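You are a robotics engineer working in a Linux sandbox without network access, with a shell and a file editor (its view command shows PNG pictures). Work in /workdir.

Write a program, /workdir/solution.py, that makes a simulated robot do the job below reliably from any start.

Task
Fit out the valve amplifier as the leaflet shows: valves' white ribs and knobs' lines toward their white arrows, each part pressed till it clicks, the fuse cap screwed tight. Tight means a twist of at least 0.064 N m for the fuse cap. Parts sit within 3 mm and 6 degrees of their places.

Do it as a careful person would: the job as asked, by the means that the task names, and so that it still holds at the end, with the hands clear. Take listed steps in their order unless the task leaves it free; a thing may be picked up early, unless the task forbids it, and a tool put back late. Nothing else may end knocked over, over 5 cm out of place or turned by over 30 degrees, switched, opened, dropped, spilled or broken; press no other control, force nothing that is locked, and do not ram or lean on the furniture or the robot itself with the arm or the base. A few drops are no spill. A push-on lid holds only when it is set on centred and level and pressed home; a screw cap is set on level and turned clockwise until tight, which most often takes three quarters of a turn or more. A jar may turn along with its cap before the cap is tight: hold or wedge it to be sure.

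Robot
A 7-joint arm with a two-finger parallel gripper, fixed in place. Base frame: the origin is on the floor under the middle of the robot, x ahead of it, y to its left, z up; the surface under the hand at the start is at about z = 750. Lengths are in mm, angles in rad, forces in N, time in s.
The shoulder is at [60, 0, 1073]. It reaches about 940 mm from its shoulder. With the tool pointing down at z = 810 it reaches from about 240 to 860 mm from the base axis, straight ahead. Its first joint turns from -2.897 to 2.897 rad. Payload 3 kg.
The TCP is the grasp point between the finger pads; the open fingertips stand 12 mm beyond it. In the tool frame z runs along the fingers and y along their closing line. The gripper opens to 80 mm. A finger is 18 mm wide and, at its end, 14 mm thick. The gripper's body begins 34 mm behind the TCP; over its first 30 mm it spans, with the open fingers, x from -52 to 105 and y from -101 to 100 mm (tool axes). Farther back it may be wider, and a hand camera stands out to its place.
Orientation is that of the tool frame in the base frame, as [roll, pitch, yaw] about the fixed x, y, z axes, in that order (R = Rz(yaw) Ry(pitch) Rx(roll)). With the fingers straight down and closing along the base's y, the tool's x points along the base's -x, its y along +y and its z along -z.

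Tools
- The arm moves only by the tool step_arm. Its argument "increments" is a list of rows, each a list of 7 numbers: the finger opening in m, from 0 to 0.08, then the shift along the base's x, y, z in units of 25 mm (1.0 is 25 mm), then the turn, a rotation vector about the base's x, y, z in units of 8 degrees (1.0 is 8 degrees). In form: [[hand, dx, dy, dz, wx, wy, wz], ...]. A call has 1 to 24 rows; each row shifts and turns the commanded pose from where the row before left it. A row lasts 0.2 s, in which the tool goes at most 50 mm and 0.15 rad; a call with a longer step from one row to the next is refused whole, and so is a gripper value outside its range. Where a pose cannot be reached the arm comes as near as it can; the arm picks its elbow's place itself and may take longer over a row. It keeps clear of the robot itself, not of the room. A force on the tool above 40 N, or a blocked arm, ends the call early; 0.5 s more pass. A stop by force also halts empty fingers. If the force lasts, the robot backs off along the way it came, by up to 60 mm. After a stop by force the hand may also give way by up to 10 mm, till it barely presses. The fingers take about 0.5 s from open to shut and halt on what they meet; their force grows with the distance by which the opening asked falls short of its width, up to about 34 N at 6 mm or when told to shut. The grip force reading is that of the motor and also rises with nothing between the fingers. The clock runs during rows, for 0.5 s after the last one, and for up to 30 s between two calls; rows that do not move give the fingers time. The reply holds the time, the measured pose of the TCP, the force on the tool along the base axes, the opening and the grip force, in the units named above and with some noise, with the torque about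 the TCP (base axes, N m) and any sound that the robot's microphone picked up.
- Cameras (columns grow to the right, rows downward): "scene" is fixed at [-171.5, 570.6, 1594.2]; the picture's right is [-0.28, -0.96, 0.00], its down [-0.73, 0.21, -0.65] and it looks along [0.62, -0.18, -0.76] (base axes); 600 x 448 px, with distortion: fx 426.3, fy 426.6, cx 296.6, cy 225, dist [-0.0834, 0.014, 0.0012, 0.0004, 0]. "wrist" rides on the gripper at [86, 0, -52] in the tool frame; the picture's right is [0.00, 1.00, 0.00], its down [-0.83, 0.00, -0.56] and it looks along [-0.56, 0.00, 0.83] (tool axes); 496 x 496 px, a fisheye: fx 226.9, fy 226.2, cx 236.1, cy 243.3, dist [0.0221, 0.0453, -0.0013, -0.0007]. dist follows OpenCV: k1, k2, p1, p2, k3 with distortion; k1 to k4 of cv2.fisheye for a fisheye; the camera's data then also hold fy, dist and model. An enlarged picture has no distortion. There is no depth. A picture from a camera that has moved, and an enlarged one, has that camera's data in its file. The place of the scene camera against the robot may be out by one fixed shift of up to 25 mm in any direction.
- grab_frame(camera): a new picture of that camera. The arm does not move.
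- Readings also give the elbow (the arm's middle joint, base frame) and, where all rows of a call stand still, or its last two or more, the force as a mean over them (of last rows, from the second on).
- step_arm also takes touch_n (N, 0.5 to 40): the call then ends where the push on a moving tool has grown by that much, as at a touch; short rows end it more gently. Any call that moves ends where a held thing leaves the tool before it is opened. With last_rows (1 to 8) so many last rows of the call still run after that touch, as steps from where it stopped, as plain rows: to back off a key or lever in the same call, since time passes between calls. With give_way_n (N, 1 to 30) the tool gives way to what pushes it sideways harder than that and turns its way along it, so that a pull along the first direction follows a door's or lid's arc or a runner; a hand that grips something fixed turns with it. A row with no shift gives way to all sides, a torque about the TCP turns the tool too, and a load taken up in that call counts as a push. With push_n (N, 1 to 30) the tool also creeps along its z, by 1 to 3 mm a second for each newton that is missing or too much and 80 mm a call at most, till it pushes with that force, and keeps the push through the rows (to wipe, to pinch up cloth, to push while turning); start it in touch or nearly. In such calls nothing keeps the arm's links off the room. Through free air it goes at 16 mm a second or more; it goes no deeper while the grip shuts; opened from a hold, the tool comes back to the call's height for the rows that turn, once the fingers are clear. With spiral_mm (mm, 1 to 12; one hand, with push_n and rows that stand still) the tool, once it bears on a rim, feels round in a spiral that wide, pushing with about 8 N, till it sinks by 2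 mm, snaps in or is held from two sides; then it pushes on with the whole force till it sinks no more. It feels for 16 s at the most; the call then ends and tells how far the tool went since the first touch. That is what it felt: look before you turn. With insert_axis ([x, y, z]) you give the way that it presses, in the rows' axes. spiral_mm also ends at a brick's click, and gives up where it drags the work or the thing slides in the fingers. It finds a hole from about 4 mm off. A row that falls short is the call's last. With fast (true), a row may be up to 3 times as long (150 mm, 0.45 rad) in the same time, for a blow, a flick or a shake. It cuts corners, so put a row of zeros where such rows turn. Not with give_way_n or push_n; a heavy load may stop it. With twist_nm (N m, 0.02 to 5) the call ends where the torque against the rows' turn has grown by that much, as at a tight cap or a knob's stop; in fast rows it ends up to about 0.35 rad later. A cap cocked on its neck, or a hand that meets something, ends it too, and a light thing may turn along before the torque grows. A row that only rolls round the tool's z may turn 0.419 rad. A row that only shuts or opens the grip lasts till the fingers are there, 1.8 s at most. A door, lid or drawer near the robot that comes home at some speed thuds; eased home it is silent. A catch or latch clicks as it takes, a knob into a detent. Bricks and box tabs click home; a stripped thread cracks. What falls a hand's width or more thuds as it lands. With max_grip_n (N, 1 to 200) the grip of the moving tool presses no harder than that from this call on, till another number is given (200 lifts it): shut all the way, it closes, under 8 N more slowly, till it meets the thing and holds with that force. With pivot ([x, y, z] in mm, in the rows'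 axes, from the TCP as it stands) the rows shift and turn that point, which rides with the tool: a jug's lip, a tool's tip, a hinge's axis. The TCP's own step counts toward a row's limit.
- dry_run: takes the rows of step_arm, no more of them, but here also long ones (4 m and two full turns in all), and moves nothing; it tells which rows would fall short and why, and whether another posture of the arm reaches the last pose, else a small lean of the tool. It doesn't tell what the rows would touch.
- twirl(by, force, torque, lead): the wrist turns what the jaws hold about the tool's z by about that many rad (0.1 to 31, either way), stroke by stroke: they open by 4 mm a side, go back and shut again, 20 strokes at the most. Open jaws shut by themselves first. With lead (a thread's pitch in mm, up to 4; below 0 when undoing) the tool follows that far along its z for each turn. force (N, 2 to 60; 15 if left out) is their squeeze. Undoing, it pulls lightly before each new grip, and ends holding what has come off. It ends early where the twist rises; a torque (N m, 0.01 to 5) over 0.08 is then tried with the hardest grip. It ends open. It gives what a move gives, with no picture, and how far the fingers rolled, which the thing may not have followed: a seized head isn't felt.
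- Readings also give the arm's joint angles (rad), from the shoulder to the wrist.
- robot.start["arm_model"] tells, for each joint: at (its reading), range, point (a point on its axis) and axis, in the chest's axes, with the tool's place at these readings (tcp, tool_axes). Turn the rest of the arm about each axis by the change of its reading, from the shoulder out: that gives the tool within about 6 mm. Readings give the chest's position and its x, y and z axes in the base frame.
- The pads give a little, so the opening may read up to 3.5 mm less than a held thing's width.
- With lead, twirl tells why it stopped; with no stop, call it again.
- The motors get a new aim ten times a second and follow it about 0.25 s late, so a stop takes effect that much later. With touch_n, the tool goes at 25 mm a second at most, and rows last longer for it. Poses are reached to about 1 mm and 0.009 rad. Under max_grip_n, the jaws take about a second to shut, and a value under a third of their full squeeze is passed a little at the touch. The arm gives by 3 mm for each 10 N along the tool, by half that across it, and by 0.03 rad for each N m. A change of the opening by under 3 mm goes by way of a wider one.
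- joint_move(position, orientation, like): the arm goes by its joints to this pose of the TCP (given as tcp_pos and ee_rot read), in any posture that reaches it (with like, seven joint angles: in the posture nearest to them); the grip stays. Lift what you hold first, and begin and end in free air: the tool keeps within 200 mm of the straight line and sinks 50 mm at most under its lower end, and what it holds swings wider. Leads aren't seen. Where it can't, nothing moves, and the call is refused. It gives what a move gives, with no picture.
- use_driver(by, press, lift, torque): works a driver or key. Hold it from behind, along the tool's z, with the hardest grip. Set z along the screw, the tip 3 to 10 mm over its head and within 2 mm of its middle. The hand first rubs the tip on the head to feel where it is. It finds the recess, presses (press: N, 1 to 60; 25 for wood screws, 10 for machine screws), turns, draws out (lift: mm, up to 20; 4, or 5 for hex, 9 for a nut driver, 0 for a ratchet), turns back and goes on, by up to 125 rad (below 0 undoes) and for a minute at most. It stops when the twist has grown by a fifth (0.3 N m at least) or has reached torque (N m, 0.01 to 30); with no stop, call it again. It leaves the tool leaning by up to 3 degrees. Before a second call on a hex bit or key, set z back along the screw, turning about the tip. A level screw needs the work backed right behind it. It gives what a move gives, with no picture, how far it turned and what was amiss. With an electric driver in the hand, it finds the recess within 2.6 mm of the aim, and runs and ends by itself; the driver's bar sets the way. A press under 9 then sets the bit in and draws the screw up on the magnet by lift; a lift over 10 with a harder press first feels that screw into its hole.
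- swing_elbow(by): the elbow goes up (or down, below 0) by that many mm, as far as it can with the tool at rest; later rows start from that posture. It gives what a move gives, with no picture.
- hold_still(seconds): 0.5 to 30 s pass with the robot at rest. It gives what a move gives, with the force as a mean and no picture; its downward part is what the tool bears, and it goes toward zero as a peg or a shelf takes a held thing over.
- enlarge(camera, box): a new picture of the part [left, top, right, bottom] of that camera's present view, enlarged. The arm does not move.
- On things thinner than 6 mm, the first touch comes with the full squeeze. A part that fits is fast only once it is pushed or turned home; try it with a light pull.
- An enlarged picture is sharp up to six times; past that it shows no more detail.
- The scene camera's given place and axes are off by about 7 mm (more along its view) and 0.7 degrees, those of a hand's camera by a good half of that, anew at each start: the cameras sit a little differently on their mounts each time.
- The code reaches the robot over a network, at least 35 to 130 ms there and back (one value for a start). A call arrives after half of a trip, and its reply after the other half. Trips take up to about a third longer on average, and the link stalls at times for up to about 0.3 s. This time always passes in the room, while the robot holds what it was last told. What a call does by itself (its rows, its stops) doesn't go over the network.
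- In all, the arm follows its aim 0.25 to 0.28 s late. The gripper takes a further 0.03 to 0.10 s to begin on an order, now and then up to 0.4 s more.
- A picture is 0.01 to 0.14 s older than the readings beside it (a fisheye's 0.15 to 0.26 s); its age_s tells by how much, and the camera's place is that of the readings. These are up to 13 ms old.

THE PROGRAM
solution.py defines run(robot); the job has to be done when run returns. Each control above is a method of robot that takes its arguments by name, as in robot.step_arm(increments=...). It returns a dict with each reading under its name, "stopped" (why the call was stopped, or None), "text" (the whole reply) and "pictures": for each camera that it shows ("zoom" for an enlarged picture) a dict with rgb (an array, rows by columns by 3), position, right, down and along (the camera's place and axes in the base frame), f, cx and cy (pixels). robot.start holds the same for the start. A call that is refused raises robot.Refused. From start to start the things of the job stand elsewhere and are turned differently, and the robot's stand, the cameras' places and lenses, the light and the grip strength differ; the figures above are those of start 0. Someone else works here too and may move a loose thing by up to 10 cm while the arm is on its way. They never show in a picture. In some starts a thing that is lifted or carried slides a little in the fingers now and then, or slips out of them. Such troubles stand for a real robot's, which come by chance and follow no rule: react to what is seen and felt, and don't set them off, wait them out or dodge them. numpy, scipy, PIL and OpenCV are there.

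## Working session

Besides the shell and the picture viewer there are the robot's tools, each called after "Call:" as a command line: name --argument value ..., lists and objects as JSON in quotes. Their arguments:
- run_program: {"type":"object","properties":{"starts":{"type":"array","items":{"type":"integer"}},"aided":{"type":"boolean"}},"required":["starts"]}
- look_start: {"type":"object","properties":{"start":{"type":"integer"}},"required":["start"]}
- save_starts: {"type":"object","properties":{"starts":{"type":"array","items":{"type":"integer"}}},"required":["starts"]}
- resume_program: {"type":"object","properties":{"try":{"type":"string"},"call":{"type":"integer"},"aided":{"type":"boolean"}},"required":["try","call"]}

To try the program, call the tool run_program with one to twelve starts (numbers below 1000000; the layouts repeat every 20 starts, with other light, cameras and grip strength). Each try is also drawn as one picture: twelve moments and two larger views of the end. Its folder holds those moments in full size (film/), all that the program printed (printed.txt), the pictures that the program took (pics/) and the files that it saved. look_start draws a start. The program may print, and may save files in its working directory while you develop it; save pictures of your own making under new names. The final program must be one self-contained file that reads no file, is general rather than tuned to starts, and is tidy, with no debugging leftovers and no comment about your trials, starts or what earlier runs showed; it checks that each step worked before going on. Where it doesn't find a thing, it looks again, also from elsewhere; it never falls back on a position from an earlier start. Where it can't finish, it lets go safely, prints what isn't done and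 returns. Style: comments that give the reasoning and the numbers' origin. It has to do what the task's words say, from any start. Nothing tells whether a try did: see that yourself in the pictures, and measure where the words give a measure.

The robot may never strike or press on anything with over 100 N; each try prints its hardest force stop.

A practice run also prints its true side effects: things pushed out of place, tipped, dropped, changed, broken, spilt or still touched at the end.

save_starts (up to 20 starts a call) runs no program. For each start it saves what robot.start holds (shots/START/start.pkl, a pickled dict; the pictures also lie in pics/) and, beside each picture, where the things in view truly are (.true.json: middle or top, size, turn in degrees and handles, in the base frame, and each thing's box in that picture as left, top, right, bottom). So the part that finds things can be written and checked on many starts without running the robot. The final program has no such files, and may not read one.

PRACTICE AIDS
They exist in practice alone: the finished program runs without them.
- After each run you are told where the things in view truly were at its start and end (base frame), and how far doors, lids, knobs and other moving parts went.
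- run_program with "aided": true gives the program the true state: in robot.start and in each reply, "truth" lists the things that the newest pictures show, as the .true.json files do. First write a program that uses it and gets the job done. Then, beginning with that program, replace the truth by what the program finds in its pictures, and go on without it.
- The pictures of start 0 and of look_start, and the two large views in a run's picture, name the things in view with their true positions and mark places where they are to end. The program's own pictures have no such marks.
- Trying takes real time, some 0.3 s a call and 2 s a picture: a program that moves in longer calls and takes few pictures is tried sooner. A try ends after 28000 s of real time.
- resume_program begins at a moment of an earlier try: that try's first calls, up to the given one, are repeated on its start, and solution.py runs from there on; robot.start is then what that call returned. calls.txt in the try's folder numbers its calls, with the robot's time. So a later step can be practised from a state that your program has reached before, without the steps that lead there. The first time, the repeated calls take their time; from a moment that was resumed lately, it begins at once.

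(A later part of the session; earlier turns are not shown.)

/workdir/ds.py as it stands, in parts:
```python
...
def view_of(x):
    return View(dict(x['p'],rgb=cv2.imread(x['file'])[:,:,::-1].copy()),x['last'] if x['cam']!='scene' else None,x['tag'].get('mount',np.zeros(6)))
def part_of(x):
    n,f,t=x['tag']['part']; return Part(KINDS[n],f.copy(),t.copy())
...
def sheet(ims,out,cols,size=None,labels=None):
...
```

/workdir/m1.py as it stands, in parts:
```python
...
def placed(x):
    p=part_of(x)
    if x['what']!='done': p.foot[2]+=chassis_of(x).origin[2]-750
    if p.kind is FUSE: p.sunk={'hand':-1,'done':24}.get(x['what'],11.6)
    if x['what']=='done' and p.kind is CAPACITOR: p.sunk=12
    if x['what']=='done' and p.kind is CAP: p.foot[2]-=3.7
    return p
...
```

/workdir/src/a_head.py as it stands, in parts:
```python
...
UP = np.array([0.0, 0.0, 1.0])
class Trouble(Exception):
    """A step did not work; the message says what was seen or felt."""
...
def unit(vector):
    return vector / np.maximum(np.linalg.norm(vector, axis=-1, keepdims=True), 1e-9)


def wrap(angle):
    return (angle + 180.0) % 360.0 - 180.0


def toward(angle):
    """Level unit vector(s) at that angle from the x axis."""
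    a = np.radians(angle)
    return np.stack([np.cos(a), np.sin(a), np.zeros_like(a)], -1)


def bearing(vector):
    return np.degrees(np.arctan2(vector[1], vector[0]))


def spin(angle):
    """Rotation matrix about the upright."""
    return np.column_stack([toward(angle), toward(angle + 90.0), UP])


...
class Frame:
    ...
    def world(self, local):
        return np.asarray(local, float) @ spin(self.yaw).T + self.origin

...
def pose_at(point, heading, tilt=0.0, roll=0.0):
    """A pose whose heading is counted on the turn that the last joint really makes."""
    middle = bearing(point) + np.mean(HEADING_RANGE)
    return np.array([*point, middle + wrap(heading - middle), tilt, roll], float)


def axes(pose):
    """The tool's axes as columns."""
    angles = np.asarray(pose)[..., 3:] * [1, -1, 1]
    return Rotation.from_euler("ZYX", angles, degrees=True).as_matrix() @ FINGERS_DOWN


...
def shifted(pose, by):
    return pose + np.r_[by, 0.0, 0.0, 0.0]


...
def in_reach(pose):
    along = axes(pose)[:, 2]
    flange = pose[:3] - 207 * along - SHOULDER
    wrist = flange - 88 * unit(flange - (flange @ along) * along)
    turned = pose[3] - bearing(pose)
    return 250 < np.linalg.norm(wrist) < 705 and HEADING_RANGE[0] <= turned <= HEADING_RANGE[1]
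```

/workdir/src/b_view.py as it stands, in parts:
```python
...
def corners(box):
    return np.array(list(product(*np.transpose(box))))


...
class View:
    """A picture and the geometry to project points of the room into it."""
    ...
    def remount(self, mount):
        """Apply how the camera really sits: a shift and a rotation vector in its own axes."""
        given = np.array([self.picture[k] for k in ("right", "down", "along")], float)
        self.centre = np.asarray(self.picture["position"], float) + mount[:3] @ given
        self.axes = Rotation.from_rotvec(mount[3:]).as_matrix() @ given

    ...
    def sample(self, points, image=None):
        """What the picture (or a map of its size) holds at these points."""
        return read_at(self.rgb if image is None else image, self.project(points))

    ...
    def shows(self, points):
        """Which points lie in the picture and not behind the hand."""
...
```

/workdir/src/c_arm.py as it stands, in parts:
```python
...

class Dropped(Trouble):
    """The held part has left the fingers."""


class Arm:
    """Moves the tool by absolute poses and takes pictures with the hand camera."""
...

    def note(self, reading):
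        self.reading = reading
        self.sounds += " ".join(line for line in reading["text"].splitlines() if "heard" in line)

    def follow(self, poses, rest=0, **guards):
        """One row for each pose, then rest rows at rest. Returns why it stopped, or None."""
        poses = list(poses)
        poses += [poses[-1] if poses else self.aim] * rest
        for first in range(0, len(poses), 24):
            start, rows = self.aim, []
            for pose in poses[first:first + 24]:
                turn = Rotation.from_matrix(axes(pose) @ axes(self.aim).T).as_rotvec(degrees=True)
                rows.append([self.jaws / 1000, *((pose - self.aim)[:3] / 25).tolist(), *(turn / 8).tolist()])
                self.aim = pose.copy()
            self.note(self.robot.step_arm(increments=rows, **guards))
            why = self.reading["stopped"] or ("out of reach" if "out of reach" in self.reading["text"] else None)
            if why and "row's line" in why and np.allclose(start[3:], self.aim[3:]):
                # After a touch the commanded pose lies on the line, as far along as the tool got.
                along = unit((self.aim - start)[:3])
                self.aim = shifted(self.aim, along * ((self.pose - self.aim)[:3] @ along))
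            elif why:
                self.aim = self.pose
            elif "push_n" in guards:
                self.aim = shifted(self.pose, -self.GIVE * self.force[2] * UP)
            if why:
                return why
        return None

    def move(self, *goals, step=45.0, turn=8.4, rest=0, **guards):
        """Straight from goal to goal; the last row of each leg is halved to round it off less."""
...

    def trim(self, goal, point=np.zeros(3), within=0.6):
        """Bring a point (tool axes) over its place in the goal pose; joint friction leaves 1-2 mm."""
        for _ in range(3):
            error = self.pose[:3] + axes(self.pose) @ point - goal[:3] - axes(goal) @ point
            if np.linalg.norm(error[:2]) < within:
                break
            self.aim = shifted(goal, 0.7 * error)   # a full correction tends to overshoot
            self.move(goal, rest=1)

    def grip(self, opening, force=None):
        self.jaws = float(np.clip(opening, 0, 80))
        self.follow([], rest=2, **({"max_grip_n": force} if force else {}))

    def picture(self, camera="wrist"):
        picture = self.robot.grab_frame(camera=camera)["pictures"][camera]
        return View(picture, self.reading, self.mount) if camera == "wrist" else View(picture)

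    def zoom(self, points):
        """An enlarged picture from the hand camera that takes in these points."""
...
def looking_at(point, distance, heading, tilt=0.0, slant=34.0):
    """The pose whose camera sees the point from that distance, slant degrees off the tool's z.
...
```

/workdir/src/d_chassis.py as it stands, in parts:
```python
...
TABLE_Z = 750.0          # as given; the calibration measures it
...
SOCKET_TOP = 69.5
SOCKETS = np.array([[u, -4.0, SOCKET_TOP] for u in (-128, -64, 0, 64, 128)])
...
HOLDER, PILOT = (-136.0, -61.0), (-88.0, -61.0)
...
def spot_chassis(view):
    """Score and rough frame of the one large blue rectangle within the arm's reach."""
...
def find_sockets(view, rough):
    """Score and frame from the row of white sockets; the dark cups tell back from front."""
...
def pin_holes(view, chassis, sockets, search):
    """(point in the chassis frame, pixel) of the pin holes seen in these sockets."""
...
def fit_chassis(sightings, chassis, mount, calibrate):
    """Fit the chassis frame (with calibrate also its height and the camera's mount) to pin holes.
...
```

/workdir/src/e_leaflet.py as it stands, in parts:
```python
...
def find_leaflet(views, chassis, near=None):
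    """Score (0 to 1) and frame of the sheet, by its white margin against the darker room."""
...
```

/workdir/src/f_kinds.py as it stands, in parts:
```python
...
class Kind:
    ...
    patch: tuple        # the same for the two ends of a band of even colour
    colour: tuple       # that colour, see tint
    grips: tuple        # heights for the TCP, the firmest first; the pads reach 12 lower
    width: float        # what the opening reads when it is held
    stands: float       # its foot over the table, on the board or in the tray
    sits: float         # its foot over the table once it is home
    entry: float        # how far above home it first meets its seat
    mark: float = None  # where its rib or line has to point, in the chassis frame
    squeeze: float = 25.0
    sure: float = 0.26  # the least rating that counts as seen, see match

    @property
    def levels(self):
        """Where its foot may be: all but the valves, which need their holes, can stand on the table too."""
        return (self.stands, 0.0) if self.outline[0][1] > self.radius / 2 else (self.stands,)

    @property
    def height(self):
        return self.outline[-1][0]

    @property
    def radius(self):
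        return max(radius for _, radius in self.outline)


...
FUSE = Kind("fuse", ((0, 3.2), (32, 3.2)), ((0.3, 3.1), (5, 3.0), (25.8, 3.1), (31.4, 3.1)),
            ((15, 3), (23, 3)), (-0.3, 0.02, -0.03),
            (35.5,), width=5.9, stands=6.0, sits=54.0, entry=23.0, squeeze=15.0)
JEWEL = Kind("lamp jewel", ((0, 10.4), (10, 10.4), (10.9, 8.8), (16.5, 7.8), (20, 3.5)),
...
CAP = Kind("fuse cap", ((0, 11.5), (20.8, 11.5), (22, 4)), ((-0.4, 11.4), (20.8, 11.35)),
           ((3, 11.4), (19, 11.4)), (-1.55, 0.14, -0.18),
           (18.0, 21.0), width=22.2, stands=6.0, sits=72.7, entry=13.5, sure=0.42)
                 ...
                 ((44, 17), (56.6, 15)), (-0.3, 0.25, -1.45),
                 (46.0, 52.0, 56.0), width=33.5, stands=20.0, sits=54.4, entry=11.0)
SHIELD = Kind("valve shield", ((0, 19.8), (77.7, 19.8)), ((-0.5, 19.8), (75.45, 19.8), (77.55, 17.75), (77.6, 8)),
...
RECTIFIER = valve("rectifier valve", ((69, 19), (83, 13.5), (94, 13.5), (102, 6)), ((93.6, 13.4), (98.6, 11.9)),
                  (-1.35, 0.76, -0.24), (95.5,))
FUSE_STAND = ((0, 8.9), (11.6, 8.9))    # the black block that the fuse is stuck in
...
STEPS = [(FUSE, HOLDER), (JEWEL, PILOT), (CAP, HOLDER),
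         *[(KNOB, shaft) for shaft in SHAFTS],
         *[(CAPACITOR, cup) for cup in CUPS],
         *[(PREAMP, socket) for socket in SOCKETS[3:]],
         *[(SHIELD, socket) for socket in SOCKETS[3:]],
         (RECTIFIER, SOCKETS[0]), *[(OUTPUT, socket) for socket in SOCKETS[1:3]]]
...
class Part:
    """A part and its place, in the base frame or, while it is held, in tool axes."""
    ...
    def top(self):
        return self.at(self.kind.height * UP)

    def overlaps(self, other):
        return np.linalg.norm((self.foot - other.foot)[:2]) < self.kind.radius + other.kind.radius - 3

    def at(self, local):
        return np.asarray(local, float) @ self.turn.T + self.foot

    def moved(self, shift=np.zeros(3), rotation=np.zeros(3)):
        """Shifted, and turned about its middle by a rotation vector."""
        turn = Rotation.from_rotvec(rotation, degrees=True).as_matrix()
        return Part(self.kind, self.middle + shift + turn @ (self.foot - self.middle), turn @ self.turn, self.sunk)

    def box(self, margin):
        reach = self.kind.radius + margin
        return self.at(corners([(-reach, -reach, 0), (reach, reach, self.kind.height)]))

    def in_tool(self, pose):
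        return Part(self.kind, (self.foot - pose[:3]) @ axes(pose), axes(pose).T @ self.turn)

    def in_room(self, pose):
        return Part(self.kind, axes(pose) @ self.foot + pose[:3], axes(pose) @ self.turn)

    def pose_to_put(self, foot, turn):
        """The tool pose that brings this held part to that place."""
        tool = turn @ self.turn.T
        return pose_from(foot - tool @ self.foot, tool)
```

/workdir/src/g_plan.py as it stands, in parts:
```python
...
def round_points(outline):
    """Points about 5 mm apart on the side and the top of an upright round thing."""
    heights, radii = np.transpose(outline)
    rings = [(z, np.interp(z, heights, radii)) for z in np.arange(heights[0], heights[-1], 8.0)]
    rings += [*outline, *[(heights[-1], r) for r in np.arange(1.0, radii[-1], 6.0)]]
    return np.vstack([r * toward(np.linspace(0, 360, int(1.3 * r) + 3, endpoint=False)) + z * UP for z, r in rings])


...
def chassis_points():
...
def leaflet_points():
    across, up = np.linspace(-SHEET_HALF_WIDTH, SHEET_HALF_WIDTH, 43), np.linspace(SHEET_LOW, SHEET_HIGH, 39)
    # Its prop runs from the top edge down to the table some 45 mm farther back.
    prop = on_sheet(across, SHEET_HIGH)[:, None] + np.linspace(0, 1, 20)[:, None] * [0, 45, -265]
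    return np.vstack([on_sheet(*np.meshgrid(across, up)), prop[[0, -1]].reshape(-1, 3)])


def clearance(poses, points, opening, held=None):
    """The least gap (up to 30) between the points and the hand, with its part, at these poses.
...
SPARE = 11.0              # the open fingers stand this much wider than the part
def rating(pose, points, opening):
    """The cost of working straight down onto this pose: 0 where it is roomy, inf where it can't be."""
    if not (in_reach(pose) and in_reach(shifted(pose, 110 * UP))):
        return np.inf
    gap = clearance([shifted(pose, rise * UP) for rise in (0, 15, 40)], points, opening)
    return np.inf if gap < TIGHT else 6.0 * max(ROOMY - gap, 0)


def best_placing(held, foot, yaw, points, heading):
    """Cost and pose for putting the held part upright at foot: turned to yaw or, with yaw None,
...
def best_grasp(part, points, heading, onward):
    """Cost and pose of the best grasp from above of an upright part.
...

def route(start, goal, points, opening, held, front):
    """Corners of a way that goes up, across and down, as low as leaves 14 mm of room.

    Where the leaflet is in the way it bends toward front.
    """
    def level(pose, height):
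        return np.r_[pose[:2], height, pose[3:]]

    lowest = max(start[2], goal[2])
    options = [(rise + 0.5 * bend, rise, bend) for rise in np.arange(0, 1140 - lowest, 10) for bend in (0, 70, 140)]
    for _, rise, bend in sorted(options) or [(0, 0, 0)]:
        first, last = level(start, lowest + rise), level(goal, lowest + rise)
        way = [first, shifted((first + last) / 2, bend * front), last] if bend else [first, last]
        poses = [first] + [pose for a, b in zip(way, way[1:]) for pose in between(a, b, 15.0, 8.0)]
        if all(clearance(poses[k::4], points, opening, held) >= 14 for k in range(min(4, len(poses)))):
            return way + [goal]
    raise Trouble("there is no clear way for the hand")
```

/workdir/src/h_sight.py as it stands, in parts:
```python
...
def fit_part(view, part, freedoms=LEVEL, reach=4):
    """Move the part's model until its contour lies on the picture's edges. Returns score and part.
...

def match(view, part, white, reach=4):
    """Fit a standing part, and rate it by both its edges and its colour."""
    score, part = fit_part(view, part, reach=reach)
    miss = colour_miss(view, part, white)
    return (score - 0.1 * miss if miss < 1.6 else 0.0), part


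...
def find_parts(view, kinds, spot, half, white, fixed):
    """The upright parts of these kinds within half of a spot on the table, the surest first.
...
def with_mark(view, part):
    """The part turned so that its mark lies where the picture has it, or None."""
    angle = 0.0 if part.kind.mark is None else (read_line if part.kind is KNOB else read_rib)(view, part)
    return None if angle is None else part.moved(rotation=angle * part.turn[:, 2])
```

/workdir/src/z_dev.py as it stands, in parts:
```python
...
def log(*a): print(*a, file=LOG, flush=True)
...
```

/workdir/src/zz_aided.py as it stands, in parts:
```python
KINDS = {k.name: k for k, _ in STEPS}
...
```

```bash
cd /workdir; cp src/j_job.py /tmp/j_old.py; cp src/zz_aided.py /tmp/zz_aided_old.py
cat > src/i_bench.py <<'E'


# ---------------------------------------------------------------- knowing the bench

# Where to look for parts, as (u, v, height) in the chassis frame, turn and slant of the view.
# The first looks go to the two sides of the chassis, where there is room to lay parts out;
# tall parts hide one another, so that side is seen from above too. The rest go all round.
FIRST_LOOKS = [((-290, -110, 10), 0, 18), ((310, -35, 60), 0, 25), ((310, -35, 60), 0, 8)]
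MORE_LOOKS = [(spot, turn, slant) for turn, slant in ((0, 20), (40, 30), (-40, 30))
              for spot in ((-290, -110, 10), (310, -35, 60), (0, -200, 10), (-290, 90, 10), (290, -220, 10))]
TALLEST = RECTIFIER.stands + RECTIFIER.height


class Bench:
    """What is known about the things on the table, and the looks that find it out."""

    def __init__(self, robot):
        self.arm = Arm(robot)
        self.chassis = self.leaflet = None
        self.white = None     # how the white sockets look in this light
        self.loose = []       # parts seen on the table
        self.fitted = []      # parts on the chassis, in its frame
        self.stands = []      # points of the fuse's stand, once the fuse is out of it
        self.held = None      # the part in the fingers, in tool axes

    @property
    def heading(self):
        """The heading at which the camera is in front of the chassis and looks at it."""
        return self.chassis.yaw + 90

    def fixtures(self):
        """Points of all that stays where it is."""
        own = [chassis_points(), *[part.at(round_points(part.kind.outline)) for part in self.fitted]]
        return np.vstack([self.chassis.world(np.vstack(own)), self.leaflet.world(leaflet_points())])

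    def obstacles(self, without=None):
        rest = [part for part in self.loose if not (without and part.overlaps(without))]
        return np.vstack([self.fixtures(), *self.stands, *[part.at(round_points(part.kind.outline)) for part in rest]])

    # ---- moving about

    def check_hold(self):
        if self.held and self.arm.opening < 0.7 * self.held.kind.width:
            name, self.held = self.held.kind.name, None
            raise Trouble(f"the {name} has left the fingers")

    def go(self, *goals, **how):
        """A move that should meet nothing."""
        why = self.arm.move(*goals, **how)
        self.check_hold()
        if why:
            raise Trouble(f"a move was {why}")

    def travel(self, goal):
        """Go to goal above everything known, and above any part that may have been overlooked."""
        arm = self.arm
        hanging = max(12.0, self.held.foot[2] if self.held else 0.0)
        floor = self.chassis.origin[2] + TALLEST + 12 + hanging
        self.go(*route(arm.aim, goal, floor, self.obstacles(), max(arm.jaws, arm.opening), self.held,
                       -toward(self.heading)), rest=2)

    def soar(self, goal):
        """Go to goal while nothing is known yet, no lower than the leaflet's top allows."""
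        start = self.arm.aim
        height = max(start[2], goal[2], TABLE_Z + 330)
        self.go(np.r_[start[:2], height, start[3:]], np.r_[goal[:2], height, goal[3:]], goal, rest=2)

    def look_from(self, point, distance, turn, slant, tilt=0.0):
        """Bring the camera there (see looking_at); False if the hand has no reach or room for it."""
        for lean in (tilt, tilt + 12):     # leaning gains reach; the line of sight stays the same
            pose = looking_at(point, distance, self.heading + turn, lean, slant + lean - tilt)
            if in_reach(pose) and clearance([pose], self.obstacles(), self.arm.jaws) > 20:
                self.travel(pose)
                return True
        return False

    # ---- getting one's bearings

    def outlooks(self):
        """Pairs of pictures in which to search for the chassis: those of the start, then from all round."""
        arm, start = self.arm, self.arm.robot.start
        yield View(start["pictures"]["wrist"], start), View(start["pictures"]["scene"])
        for angle in (0, 50, 100, -50, -100):
            self.soar(pose_at(380 * toward(angle) + (TABLE_Z + 400) * UP, angle + 180))
            yield arm.picture(), arm.picture("scene")

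    def find_bearings(self):
        """Find the chassis and the leaflet, and calibrate the hand camera."""
        for views in self.outlooks():
            _, rough = max((spot_chassis(view) for view in views), key=lambda found: found[0])
            over = None if rough is None else pose_at(rough.world([0, -60, 330]), rough.yaw + 90)
            if over is None or not in_reach(over):
                continue
            for pose in (over, shifted(over, 50 * UP - 70 * toward(over[3]))):
                self.soar(pose)
                overview = self.arm.picture()
                sockets, self.chassis = find_sockets(overview, rough)
                sheet, self.leaflet = find_leaflet([overview], self.chassis)
                # True matches score about 0.7 and 0.5.
                if sockets > 0.5 and sheet > 0.3 and self.calibrate():
                    overview.remount(self.arm.mount)
                    _, self.leaflet = find_leaflet([overview], self.chassis, self.leaflet)
                    return
        raise Trouble("the amplifier and its leaflet are not to be seen")

    def calibrate(self):
        """Fit the chassis and the camera's mount to the pin holes, seen from five sides.

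        The mount is off by some 4 mm and 0.4 degrees, and the parts need about 1 mm.
        """
        arm, sightings = self.arm, []
        row = SOCKETS[[0, -1]] + [[-25, 0, 0], [25, 0, 0]]
        for distance, turn, slant, tilt in ((280, 0, 25, 0), (220, 75, 30, 0), (210, 10, 34, 15),
                                            (230, -10, 20, -15), (220, -75, 30, 0)):
            if self.look_from(self.chassis.world(SOCKETS[2]), distance, turn, slant, tilt):
                view = arm.zoom(self.chassis.world(row))
                holes = pin_holes(view, self.chassis, SOCKETS, 12)
                if len(holes) >= 16:
                    sightings.append((view, holes))
                    self.chassis, _, _ = fit_chassis(sightings[:1], self.chassis, arm.mount, False)
        if len(sightings) < 4:
            return False
        chassis, mount, miss = fit_chassis(sightings, self.chassis, arm.mount, True)
        if miss > 0.3:    # a sound fit misses by less than 0.1
            return False
        self.chassis, arm.mount = chassis, mount
        tops = chassis.world((SOCKETS[:, None] + 12.5 * toward(np.arange(0, 360, 10))).reshape(-1, 3))
        self.white = np.median(np.vstack([view.sample(tops[view.shows(tops)]) for view, _ in sightings]), 0)
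        return True

    def follow_chassis(self, place):
        """Check by the empty sockets near a place that the chassis has stayed put, and follow it if not."""
        near = SOCKETS[np.argsort(np.linalg.norm(SOCKETS[:, :2] - place[:2], axis=1))[:3]]
        view = self.arm.zoom(self.chassis.world(np.vstack([near + [20, 20, 0], near - [20, 20, 0]])))
        holes = pin_holes(view, self.chassis, SOCKETS, 12)
        if len(holes) >= 16:     # two sockets, for the turn
            seen, _, miss = fit_chassis([(view, holes)], self.chassis, self.arm.mount, False)
            spot = [*place[:2], SOCKET_TOP]
            # One view is good to 2.5 mm, the calibration to less than 1.
            if miss < 0.3 and np.linalg.norm(seen.world(spot) - self.chassis.world(spot)) > 3.0:
                self.chassis = seen

    # ---- finding parts

    def note_parts(self, spot, half):
        """Take a picture of the table within half of spot and note the parts in it. Returns both.

        A note that isn't confirmed stays: its part may just be hidden, and the hand must spare it.
        """
        view = self.arm.zoom(spot + corners([(-0.75 * half, -0.75 * half, 0), (0.75 * half, 0.75 * half, 0)]))
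        wanted = [kind for kind, _ in STEPS[len(self.fitted):]]
        kinds = []
        for kind in dict.fromkeys(wanted):
            gaps = [np.linalg.norm((part.foot - spot)[:2]) for part in self.loose if part.kind is kind]
            # A kind that is all accounted for elsewhere could only give false hits here.
            if len(gaps) < wanted.count(kind) or min(gaps) < half + 100:
                kinds.append(kind)
        seen = find_parts(view, kinds, np.r_[spot[:2], self.chassis.origin[2]], half, self.white, self.fixtures())
        for index, part in enumerate(seen):
            # Until its mark has been read, take a part to stand as it will on the chassis.
            part = part.moved(rotation=(self.chassis.yaw + (part.kind.mark or 0.0)) * UP)
            seen[index] = with_mark(view, part) or part
            self.loose = [old for old in self.loose if not (old.kind is part.kind and old.overlaps(part))]
            self.loose.append(seen[index])
        return seen

    def survey(self, looks, until=None):
        """Take these looks, or as many as it takes to see a part of the kind until."""
        for spot, turn, slant in looks:
            if any(part.kind is until for part in self.loose):
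                return
            if self.look_from(self.chassis.world(spot), 300, turn, slant):
                self.note_parts(self.chassis.world(spot), 150)

    def confirm(self, part, turn):
        """Look at a noted part from nearer by. Returns it as seen now, or None if it is gone."""
        for side, slant in ((turn, 30), (turn, 12), (turn + 40, 25), (turn - 40, 25)):
            if self.look_from(part.middle, 220, side, slant):
                seen = [new for new in self.note_parts(part.middle, 110) if new.kind is part.kind]
                again = next((new for new in seen if new.overlaps(part)), None)
                wanted = sum(kind is part.kind for kind, _ in STEPS[len(self.fitted):])
                if again or len(seen) >= wanted:    # it is there, or all of its kind are elsewhere
                    break
        else:
            again = None
        if part in self.loose:
            self.loose.remove(part)
        return again
E
cat > src/j_job.py <<'E'


# ---------------------------------------------------------------- the job

ATTEMPTS = 6    # at each part


class Job(Bench):
    """Takes the parts one by one, fits them and checks each."""

    def __init__(self, robot):
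        super().__init__(robot)
        self.taken = None     # the last part picked up, as it stood

    def seat(self, kind, place):
        """Where the foot of a part of this kind belongs, and its turn (None: any)."""
        return self.chassis.world([*place[:2], kind.sits]), None if kind.mark is None else self.chassis.yaw + kind.mark

    # ---- taking a part

    def plan(self, part, place):
        """Cost and pose of the best grasp that leaves room for the hand at the seat too."""
        foot, yaw = self.seat(part.kind, place)
        points = self.obstacles(without=part)
        # The camera should face a valve's rib, and look along a knob's line.
        heading = self.heading if yaw is None else bearing(part.turn[:, 0]) - part.kind.mark + 90
        return best_grasp(part, points, heading, lambda held: best_placing(held, foot, yaw, points, self.heading)[0])

    def locate(self, kind, place, turn):
        """The loose part of this kind that is best to get at, freshly seen."""
        for _ in range(8):
            self.survey(MORE_LOOKS, until=kind)
            parts = [part for part in self.loose if part.kind is kind]
            if not parts:
                break
            part = self.confirm(min(parts, key=lambda part: self.plan(part, place)[0]), turn)
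            if part:
                return part
        raise Trouble(f"no {kind.name} is to be seen")

    def hover(self, part, place):
        """Bring the open fingers 16 mm over the part. Returns the grasp."""
        arm, kind = self.arm, part.kind
        _, grasp = self.plan(part, place)
        if grasp is None:
            self.loose = []     # a stale note may be what is in the way
            raise Trouble(f"the hand has no room to take the {kind.name}")
        over = np.r_[grasp[:2], part.top[2] + 28, grasp[3:]]
        arm.jaws = kind.width + SPARE
        if np.abs(over - arm.aim).max() > 13:
            self.travel(over)
        return grasp

    def pick(self, part, place):
        arm, kind = self.arm, part.kind
        self.hover(part, place)
        view = arm.zoom(part.box(8))
        rate, seen = match(view, part, self.white, reach=3)
        if rate < 0.2:     # from here a part rates 0.25 to 0.6, and its empty place near 0
            raise Trouble(f"the {kind.name} is no longer where it was")
        seen = with_mark(view, seen)
        if seen is None:
            raise Trouble(f"the mark of the {kind.name} does not show")
        grasp = self.hover(seen, place)
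        arm.unstick()
        self.go(np.r_[grasp[:2], seen.top[2] + 20, grasp[3:]], grasp, step=10, rest=1, touch_n=5)
        arm.grip(0, kind.squeeze)
        if abs(arm.opening - kind.width) > 3.5:
            closed = arm.opening
            arm.grip(kind.width + SPARE)
            raise Trouble(f"the fingers closed to {closed:.0f} mm on the {kind.name}")
        self.loose = [other for other in self.loose if not other.overlaps(seen)]
        if kind is FUSE and not self.stands:
            self.stands.append(seen.at(round_points(FUSE_STAND)))
        self.taken, self.held = seen, seen.in_tool(arm.pose)
        self.held.foot[1] = 0.0     # the fingers centre it
        self.go(shifted(arm.aim, 25 * UP), step=9, rest=2)

    # ---- fitting it

    def look_in_hand(self):
        """Follow the held part if it has slid in the fingers."""
        pose = self.arm.pose
        part = self.held.in_room(pose)
        self.held = as_held(self.arm.zoom(part.box(10)), part, axes(pose)).in_tool(pose)

    def home(self, place):
        """The pose in which the held part is home."""
        kind = self.held.kind
        _, pose = best_placing(self.held, *self.seat(kind, place), self.obstacles(), self.heading)
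        if pose is None:
            self.put_back()
            raise Trouble(f"the hand has no room to fit the {kind.name}")
        return pose

    def insert(self, place):
        """Bring the held part to its seat and into it, short of the click. Returns its home pose."""
        arm, kind = self.arm, self.held.kind
        self.travel(shifted(self.home(place), (kind.entry + 16) * UP))
        self.follow_chassis(place)
        self.look_in_hand()
        goal = self.home(place)
        above = shifted(goal, (kind.entry + 2.5) * UP)
        arm.unstick()
        self.go(above, step=10, rest=1, touch_n=8)
        arm.trim(above, self.held.foot)
        arm.sounds = ""
        # Parts click within the last 3 mm. A touch stop draws the tool back, which would undo that.
        last = np.inf
        while arm.move(shifted(goal, 3.5 * UP), step=4, rest=1, touch_n=5):
            if arm.pose[2] > last - 1:     # stopped twice at one height: it stands on a rim
                arm.follow([], rest=2, push_n=9, spiral_mm=4, insert_axis=[0, 0, -1])
                goal[:2] = arm.pose[:2]
                break
            last = arm.pose[2]
        self.check_hold()
        gap = arm.pose[2] - goal[2]
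        if gap > min(kind.entry - 4, 12) and not arm.clicked:
            raise Trouble(f"the {kind.name} stops {gap:.0f} mm above its seat")
        goal[2] += max(gap - 5.5, 0)      # it may have slid down in the fingers
        return goal

    def push(self, goal, force):
        """Push the held part down to goal and on with about that force."""
        arm = self.arm
        self.go(np.r_[arm.aim[:2], goal[2] - arm.GIVE * force, arm.aim[3:]], step=4, rest=3)
        missing = force - arm.force[2]
        if missing > 0.35 * force:
            self.go(shifted(arm.aim, -arm.GIVE * missing * UP), step=4, rest=3)

    def press(self, goal):
        """Press the held part home; the clicks come at about 10 N."""
        for force in (15, 24):
            self.push(goal, force)
            if self.arm.clicked:
                return
        raise Trouble(f"the {self.held.kind.name} does not click")

    def screw(self, goal):
        """Screw the held cap tight, in strokes as long as the hand has room for."""
        arm = self.arm
        self.push(goal, 4)
        middle, first = np.r_[self.chassis.world([*HOLDER, 0])[:2], arm.pose[2] - 1], arm.aim[3]
        headings, points = first + np.arange(-150, 151, 5.0), self.obstacles()
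        runs, _ = ndimage.label([heading == first or rating(np.r_[middle - 3 * UP, heading, 0, 0], points,
                                                            CAP.width + SPARE) < 15 for heading in headings])
        room = headings[runs == runs[headings == first]]
        low, high = room[0], min(room[-1], room[0] + 150)
        turned, stops = 0.0, 0
        for _ in range(40):
            start = arm.pose[3]
            # A light push starts the thread. 0.16 N m is 2.5 times the twist asked for and stands
            # clear of the 0.05 that side forces add to the reading.
            stopped = arm.move(np.r_[arm.aim[:3], low, arm.aim[4:]], step=10, turn=20, rest=2, twist_nm=0.16,
                               **({"push_n": 4} if turned < 120 else {}))
            self.check_hold()
            turned += start - arm.pose[3]
            stops = stops + 1 if stopped else 0
            if stops == 3 and turned > 270:
                return
            if stops == 3:
                self.go(np.r_[arm.aim[:3], high, arm.aim[4:]], turn=20, rest=1)
                raise Trouble(f"the fuse cap jams after {turned:.0f} degrees")
            if arm.pose[3] < low + 30:
                back = np.r_[middle - min(turned / 360, 3.0) * UP, high, 0, 0]    # 3 turns of 1 mm
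                arm.grip(CAP.width + SPARE)
                self.go(np.r_[back[:3], arm.aim[3:]], back, turn=20, rest=1)
                arm.trim(back, within=1.0)
                arm.grip(0, 28)
        raise Trouble("the fuse cap does not get tight")

    def let_go(self):
        """Open the fingers and rise until their tips are 12 mm over the part."""
        arm, part = self.arm, self.held.in_room(self.arm.pose)
        if arm.force[2] > 5:
            # Ease off first, or the hand would spring down; 3 N stay, so as never to pull.
            arm.move(shifted(arm.aim, arm.GIVE * (arm.force[2] - 3) * UP), step=5, rest=2)
        arm.grip(part.kind.width + SPARE)
        self.held = None
        self.go(np.r_[arm.aim[:2], max(part.top[2] + 24, arm.aim[2] + 15), arm.aim[3:]], step=20, rest=2)

    def put_back(self):
        """Stand the held part where it was taken from."""
        pose = self.held.pose_to_put(self.taken.foot, self.taken.turn)
        self.travel(shifted(pose, 22 * UP))
        self.arm.trim(shifted(pose, 22 * UP), self.held.foot)
        self.arm.move(pose, step=4, rest=1, touch_n=4)
        self.let_go()

    # ---- checking, and trying again

    def on_seat(self, kind, place):
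        """The part that is seen on this seat, from where the hand is or else from elsewhere, or None."""
        foot, yaw = self.seat(kind, place)
        part = Part(kind, foot, spin(yaw or 0.0), kind.sinks)
        for turn in (None, 0, 35, -35):
            if turn is None or self.look_from(part.middle, 200, turn, 40):
                seen = as_seated(self.arm.zoom(part.box(14)), part)
                if seen:
                    return seen
        return None

    def check_seat(self, kind, place):
        foot, yaw = self.seat(kind, place)
        part = self.on_seat(kind, place)
        if part is None:
            raise Trouble(f"the {kind.name} is not to be seen on its seat")
        # The task allows 3 mm and 6 degrees. The cap sinks by 3.7 mm as it is screwed on.
        rise = part.foot[2] - foot[2] + (3.7 if kind is CAP else 0.0)
        if rise > 3.0:
            raise Trouble(f"the {kind.name} stands {rise:.0f} mm too high")
        if yaw is not None and abs(wrap(bearing(part.turn[:, 0]) - yaw)) > 5.5:
            raise Trouble(f"the {kind.name} does not point at its arrow")

    def attempt(self, kind, place, number):
        """One attempt at a step; it takes up whatever state the one before has left."""
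        arm = self.arm
        if self.held:
            self.go(shifted(arm.aim, 20 * UP), step=5, rest=1)    # gently out of the seat
            if number % 2 == 0:     # a new grasp may mend what a new look did not
                self.put_back()
        if not self.held:
            if number:
                self.go(shifted(arm.aim, 20 * UP), rest=1)
            astray = self.taken and self.on_seat(kind, place)
            self.pick(astray or self.locate(kind, place, (0, 0, 35, -35)[number % 4]), place)
        goal = self.insert(place)
        if kind is CAP:
            self.screw(goal)
        elif kind is not FUSE:    # it has no catch: it drops the last 3 mm, and the cap holds it
            self.press(goal)
        self.let_go()
        self.check_seat(kind, place)

    def fit(self, kind, place):
        self.taken = None
        for number in range(ATTEMPTS):
            try:
                self.attempt(kind, place, number)
            except Trouble as trouble:
                print(f"{kind.name}, attempt {number + 1}: {trouble}")
            else:
                self.fitted.append(Part(kind, np.r_[place[:2], kind.sits], spin(kind.mark or 0.0)))
                return
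        raise Trouble(f"the {kind.name} could not be fitted")

    def withdraw(self):
        """Leave the work with an empty hand, well above it."""
        if self.held:
            self.put_back()
        aim = self.arm.aim
        self.go(np.r_[aim[:2], max(aim[2], TABLE_Z + 260), aim[3:]], rest=1)


def run(robot):
    job = Job(robot)
    for work in (job.work, job.withdraw):
        try:
            work()
        except (Trouble, robot.Refused) as trouble:
            print(f"Stopped: {trouble}")
    left = [kind.name for kind, _ in STEPS[len(job.fitted):]]
    print("Not fitted: " + ", ".join(left) if left else "All parts are fitted, and the fuse cap is tight.")
E
python3 - <<'E'
import re
def sub(f,a,b):
    s=open(f).read(); assert s.count(a)==1,(f,a,s.count(a)); open(f,'w').write(s.replace(a,b))
sub('src/j_job.py','''    def withdraw(self):''','''    def work(self):
        self.find_bearings()
        self.survey(FIRST_LOOKS)
        for kind, place in STEPS:
            self.fit(kind, place)

    def withdraw(self):''')
sub('src/c_arm.py','''class Dropped(Trouble):
    """The held part has left the fingers."""


''','')
sub('src/c_arm.py','''    def note(self, reading):
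        self.reading = reading
        self.sounds += " ".join(line for line in reading["text"].splitlines() if "heard" in line)

''','''    @property
    def clicked(self):
        """A part snaps as it clicks home, and pops if it comes out again."""
        return self.sounds.rfind("snap") > self.sounds.rfind("pop")

''')
sub('src/c_arm.py','''            self.note(self.robot.step_arm(increments=rows, **guards))
''','''            self.reading = self.robot.step_arm(increments=rows, **guards)
            self.sounds += " ".join(line for line in self.reading["text"].splitlines() if "heard" in line)
''')
sub('src/c_arm.py','''    def trim(self, goal''','''    def unstick(self):
        """Let the next move make up for most of what the last one fell short by."""
        self.aim = shifted(self.aim, 0.7 * (self.pose - self.aim)[:3])

    def trim(self, goal''')
sub('src/g_plan.py','def route(start, goal, points, opening, held, front):\n    """Corners of a way that goes up, across and down, as low as leaves 14 mm of room.','def route(start, goal, floor, points, opening, held, front):\n    """Corners of a way that goes up, across and down, at floor or as much higher as leaves 14 mm of room.')
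sub('src/g_plan.py','lowest = max(start[2], goal[2])','lowest = max(start[2], goal[2], floor)')
sub('src/f_kinds.py','''    squeeze: float = 25.0
''','''    sinks: float = -1.0  # up to this height its seat hides it
    squeeze: float = 25.0
''')
sub('src/f_kinds.py','entry=23.0, squeeze=15.0)','entry=23.0, sinks=24.0, squeeze=15.0, sure=0.32)')
sub('src/f_kinds.py','sits=54.4, entry=11.0)','sits=54.4, entry=11.0, sinks=12.0)')
sub('src/h_sight.py','''def match(view, part, white, reach=4):''','''def match(view, part, white, reach=2):''')
s=open('src/h_sight.py').read()
s+='''

def as_held(view, part, tool):
    """The part in the fingers as the view has it; tool holds the tool's axes.

    One view can hardly tell a slide toward the camera from one upward, so the simplest account
    wins: no slide, then one along a single axis, then one with a tilt.
    """
    x, y, z, tilt = *np.hstack([tool.T, np.zeros((3, 3))]), np.r_[0, 0, 0, 2 * tool[:, 1]]
    score, still = fit_part(view, part, np.array([x, y]), 1)
    if score > 0.22 and np.linalg.norm(still.foot - part.foot) < 2.5:    # within the errors of sight
        return part
    fits = [(max(score, 0.2), part)]
    for freedoms, reach, doubt in (([z, y / 12], 12, 0.03), ([x, y / 8], 8, 0.06), ([x, z, tilt], 6, 0.12)):
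        score, slid = fit_part(view, part, np.array(freedoms), reach)
        fits.append((score - doubt, slid))
    return max(fits, key=lambda fit: fit[0])[1]


def as_seated(view, part):
    """The part as it stands on or up to 15 mm over its seat, with its mark read, or None."""
    sideways = unit(np.cross(part.middle - view.centre, UP))
    score, seen = fit_part(view, part.moved(5 * UP), np.array([[*UP, 0, 0, 0], [*sideways / 5, 0, 0, 0]]), 10)
    return with_mark(view, seen) if score > 0.22 else None
'''
open('src/h_sight.py','w').write(s)
E
cat > s3.py <<'E'
from m1 import *
rng=np.random.default_rng(0)
for name in sys.argv[1:]:
    name=[k for k in KINDS if k.startswith(name) and (name!='fuse' or k=='fuse')][0]
    R=[];F=[]
    for x in [x for x in P if x['what']=='done' and x['tag']['part'][0]==name]:
        v=view_of(x); p=part_of(x); p.sunk=p.kind.sinks
        side=unit(np.cross(p.middle-v.centre,UP)); fr=np.array([[*UP,0,0,0],[*side/5,0,0,0]])
        sc,q=fit_part(v,p.moved(5*UP),fr,10); m=with_mark(v,q)
        R.append([sc,q.foot[2]-p.foot[2],np.nan if m is None else wrap(bearing(m.turn[:,0])-bearing(p.turn[:,0]))])
    # empty seat: the 'seat' pictures of this step hold the part above; use done pictures of the step before at this seat
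    prev=None
    for x in [x for x in P if x['what']=='done']:
        if x['tag']['part'][0]==name and prev and prev['run']==x['run']:
            v=view_of(prev); p=part_of(x); p.sunk=p.kind.sinks
            if v.shows(p.box(0)).all():
                side=unit(np.cross(p.middle-v.centre,UP)); F.append(fit_part(v,p.moved(5*UP),np.array([[*UP,0,0,0],[*side/5,0,0,0]]),10)[0])
        prev=x
    R=np.array(R); print(f'{name:16s}',len(R),'score',np.percentile(R[:,0],[0,10,50]),'rise',np.percentile(R[:,1],[0,10,50,90,100]),'mark',np.isnan(R[:,2]).sum(),np.sort(np.abs(R[:,2]))[-3:],'empty',np.sort(F)[-3:],flush=True)
    H=[]
    for x in [x for x in P if x['what']=='hand' and x['tag']['part'][0]==name][::2][:24]:
        v=view_of(x); p=placed(x); A=axes(v.pose); e=lambda q:((q.foot-p.foot)@A)[[0,2]]
        H.append([*e(as_held(v,p,A)),*e(as_held(v,p.moved(-A[:,2]*rng.uniform(3,9)),A))])
    H=np.array(H); print('   hand: false',(np.abs(H[:,:2]).max(1)>0).sum(),'of',len(H),H[np.abs(H[:,:2]).max(1)>0,:2].tolist() and H[np.abs(H[:,:2]).max(1)>0,:2].round(1).tolist(),'slid err',np.sort(np.abs(H[:,2:]).max(1))[[len(H)//2,-3,-2,-1]],flush=True)
E
(python3 s3.py fuse lamp "fuse c" pointer > /tmp/a.txt &  python3 s3.py cap preamp valve rect output > /tmp/b.txt; wait); cat /tmp/a.txt /tmp/b.txt
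```

```text
fuse             14 score [0.51 0.53 0.57] rise [-1.65 -1.43 -0.96  0.09  0.67] mark 0 [0. 0. 0.] empty []
   hand: false 0 of 17 [] slid err [4.5  7.38 7.9  8.48]
lamp jewel       13 score [0.37 0.38 0.43] rise [-1.38 -1.12 -0.74 -0.06  0.02] mark 0 [0. 0. 0.] empty []
   hand: false 0 of 13 [] slid err [0.47 0.7  0.92 1.15]
fuse cap         12 score [0.45 0.48 0.51] rise [-4.89 -4.29 -3.97 -3.48 -3.39] mark 0 [0. 0. 0.] empty []
   hand: false 0 of 12 [] slid err [0.32 0.76 0.82 4.86]
pointer knob     52 score [0.33 0.41 0.43] rise [-1.72 -1.36 -0.8  -0.3   0.85] mark 0 [1.85 2.3  4.1 ] empty []
   hand: false 0 of 24 [] slid err [0.26 1.21 4.79 6.57]
capacitor        26 score [0.41 0.47 0.57] rise [-1.38 -0.74 -0.04  0.98  2.68] mark 0 [0. 0. 0.] empty []
   hand: false 0 of 24 [] slid err [0.37 3.2  3.25 4.05]
preamp valve     26 score [0.41 0.43 0.44] rise [-1.64 -1.29 -0.62  0.15  0.45] mark 0 [1.89 1.97 2.14] empty []
   hand: false 0 of 24 [] slid err [0.43 1.07 1.12 5.3 ]
valve shield     24 score [0.53 0.56 0.59] rise [-0.9  -0.67 -0.21  0.47  1.02] mark 0 [0. 0. 0.] empty []
   hand: false 0 of 24 [] slid err [0.25 0.67 0.67 4.19]
rectifier valve  12 score [0.38 0.39 0.41] rise [-1.46 -0.85  0.04  0.31  0.72] mark 0 [1.16 1.41 2.  ] empty []
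   hand: false 0 of 12 [] slid err [0.44 0.69 0.71 7.71]
output valve     24 score [0.41 0.44 0.47] rise [-1.39 -1.33 -0.65 -0.03  0.31] mark 0 [34.64 35.18 36.91] empty []
   hand: false 0 of 24 [] slid err [3.69 8.59 8.81 8.89]
```

```bash
cd /workdir; cat > k2.py <<'E'
from m1 import *
ims=[];lab=[]
for x in [x for x in P if x['what']=='done' and x['tag']['part'][0]=='output valve']:
    v=view_of(x); p=part_of(x); q=as_seated(v,p); e=wrap(bearing(q.turn[:,0])-bearing(p.turn[:,0]))
    if abs(e)>3 or len(ims)<1: ims.append(v.rgb); lab.append(f"{x['run'][-2:]} {e:.0f}")
sheet(ims[:8],'pics/k1.png',4,size=380,labels=lab)
E
python3 k2.py
```

```text
(no output)
```

View /workdir/pics/k1.png

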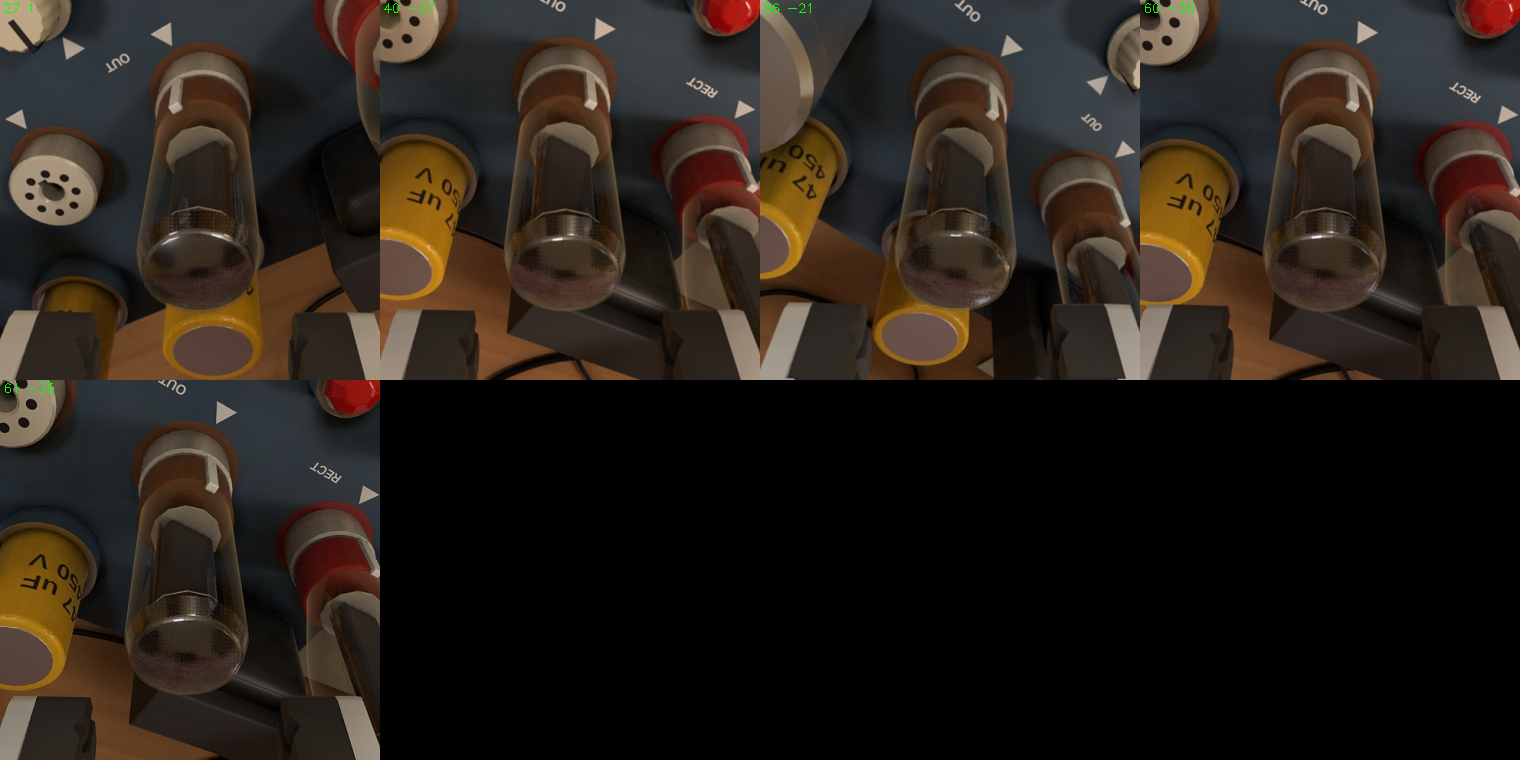

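```bash
cd /workdir; cat > k2.py <<'E'
from m1 import *
ims=[];lab=[]
for what,name in (('done','output valve'),('loc','output valve'),('pre','output valve'),('pre','preamp valve'),('pre','rectifier valve'),('loc','rectifier valve')):
  n=0
  for x in [x for x in P if x['what']==what and x['tag']['part'][0]==name]:
    v=view_of(x); p=part_of(x) if what=='done' else placed(x)
    if what=='done': q=as_seated(v,p)
    else: q=with_mark(v,fit_part(v,p)[1])
    e=wrap(bearing(q.turn[:,0])-bearing(p.turn[:,0]))
    if abs(e)>2.5 or n<1:
        n+=1; q.turn=p.turn
        facing = bearing((v.centre - q.foot) @ q.turn); angles = facing + np.arange(-100.0, 100.1, 0.5)
        im=v.sample(q.at(15.6 * toward(angles) + np.arange(38.0, 10.0,-0.25)[:, None, None] * UP))*1.5; im[[40,80],::4]=255,0,0
        ims.append(im); lab.append(f"{what} {x['run'][-2:]} {e:.0f}")
sheet(ims[:24],'pics/k1.png',3,labels=lab)
E
python3 k2.py
```

```text
(no output)
```

View /workdir/pics/k1.png

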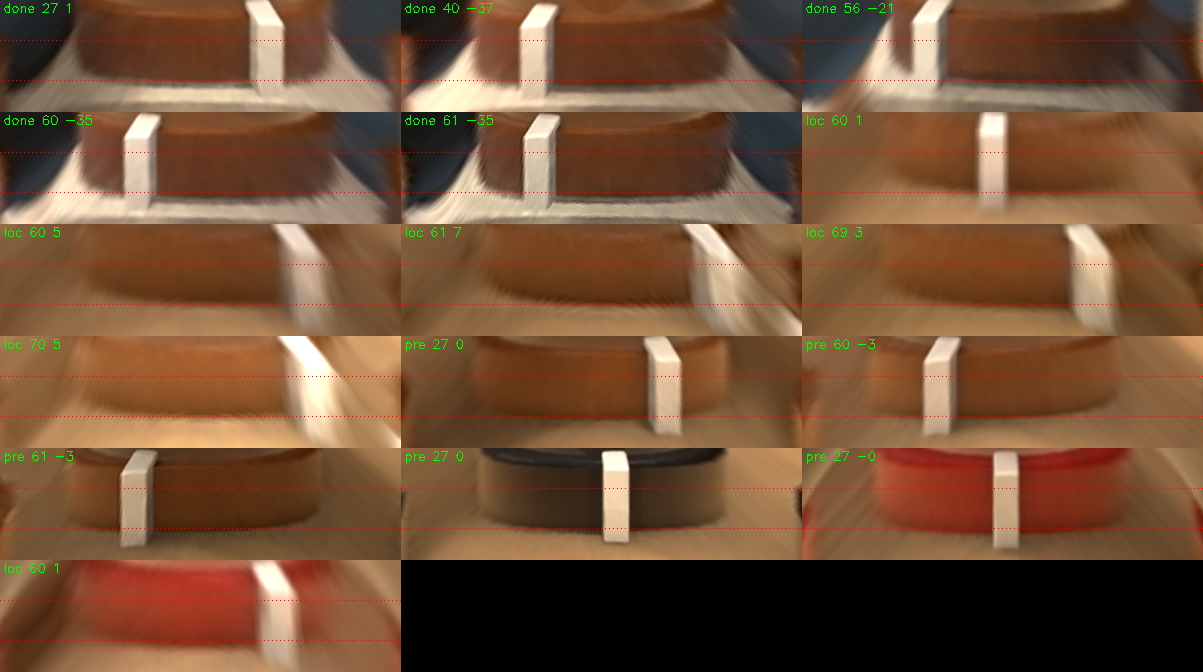

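```bash
cd /workdir; cat > k3.py <<'E'
from m1 import *
def rr(view, part, R, lo):
    facing = bearing((view.centre - part.foot) @ part.turn)
    angles = facing + np.arange(-80.0, 80.1, 0.5)
    points = R * toward(angles) + np.arange(lo, 31.0)[:, None, None] * UP
    blue = np.log(np.median(view.sample(part.at(points))[..., 2], 0) + 10)
    bar = ndimage.uniform_filter1d(blue, 12)
    lead = np.minimum(bar[28:-28] - bar[:-56], bar[28:-28] - bar[56:])
    peak = lead.argmax() + 28
    if lead.max() < 0.35: return np.nan
    near = slice(peak - 24, peak + 25)
    weight = np.clip((blue[near] - blue[peak]) / lead.max() + 0.7, 0, 0.4)
    return wrap(weight @ angles[near] / weight.sum())
for what in('loc','pre','done'):
    D=[]
    for x in [x for x in P if x['what']==what and x['tag']['part'][0].endswith(' valve')]:
        v=view_of(x); p=placed(x); T=[t for t in x['truth'] if t['name']==p.kind.name and np.linalg.norm(t['centre']-p.middle)<3.5]
        p.turn=spin(T[0]['yaw']-90)
        q=fit_part(v,p)[1] if what!='done' else fit_part(v, p.moved(5 * UP), np.array([[*UP, 0, 0, 0], [*unit(np.cross(p.middle - v.centre, UP)) / 5, 0, 0, 0]]), 10)[1]
        D.append((v,q))
    f=np.array([-bearing((v.centre-q.foot)@q.turn) for v,q in D]); print(what,len(D),'off-facing',f.min(),f.max())
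    for R in(15.6,16.0,16.4):
        for lo in(22,25):
            e=np.array([rr(v,q,R,lo) for v,q in D]); ok=np.isfinite(e)
            print('  ',R,lo,'none',(~ok).sum(),'slope %.3f'%np.polyfit(f[ok],e[ok],1)[0],'sd %.2f'%e[ok].std(),np.sort(np.abs(e[ok]))[-3:])
E
python3 k3.py
```

```text
loc 42 off-facing -47.569697795687 54.289418884812804
   15.6 22 none 0 slope 0.033 sd 1.83 [4.02 4.51 7.41]
   15.6 25 none 0 slope 0.032 sd 1.74 [4.04 4.29 6.44]
   16.0 22 none 0 slope -0.010 sd 1.33 [2.4  2.69 3.88]
   16.0 25 none 0 slope -0.011 sd 1.32 [2.37 2.65 4.  ]
   16.4 22 none 0 slope -0.048 sd 1.81 [3.47 3.62 5.62]
   16.4 25 none 0 slope -0.050 sd 1.85 [3.55 3.63 5.71]
pre 62 off-facing -40.645470742513375 41.06288984372489
   15.6 22 none 0 slope -0.001 sd 0.92 [2.35 2.91 3.04]
   15.6 25 none 0 slope -0.001 sd 0.90 [2.39 2.88 2.92]
   16.0 22 none 0 slope -0.036 sd 1.07 [2.75 2.8  3.17]
   16.0 25 none 0 slope -0.036 sd 1.07 [2.76 2.82 3.27]
   16.4 22 none 0 slope -0.069 sd 1.43 [3.8  3.8  4.06]
   16.4 25 none 0 slope -0.069 sd 1.43 [3.81 3.83 4.14]
done 62 off-facing -39.55650901314858 40.76812427647938
   15.6 22 none 0 slope 0.018 sd 0.94 [2.11 2.28 2.53]
   15.6 25 none 0 slope 0.017 sd 0.94 [2.12 2.27 2.57]
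   16.0 22 none 0 slope -0.019 sd 0.93 [1.71 2.49 2.69]
   16.0 25 none 0 slope -0.019 sd 0.94 [1.69 2.5  2.71]
   16.4 22 none 0 slope -0.052 sd 1.22 [2.48 2.8  4.03]
   16.4 25 none 0 slope -0.053 sd 1.23 [2.42 2.82 4.06]
```

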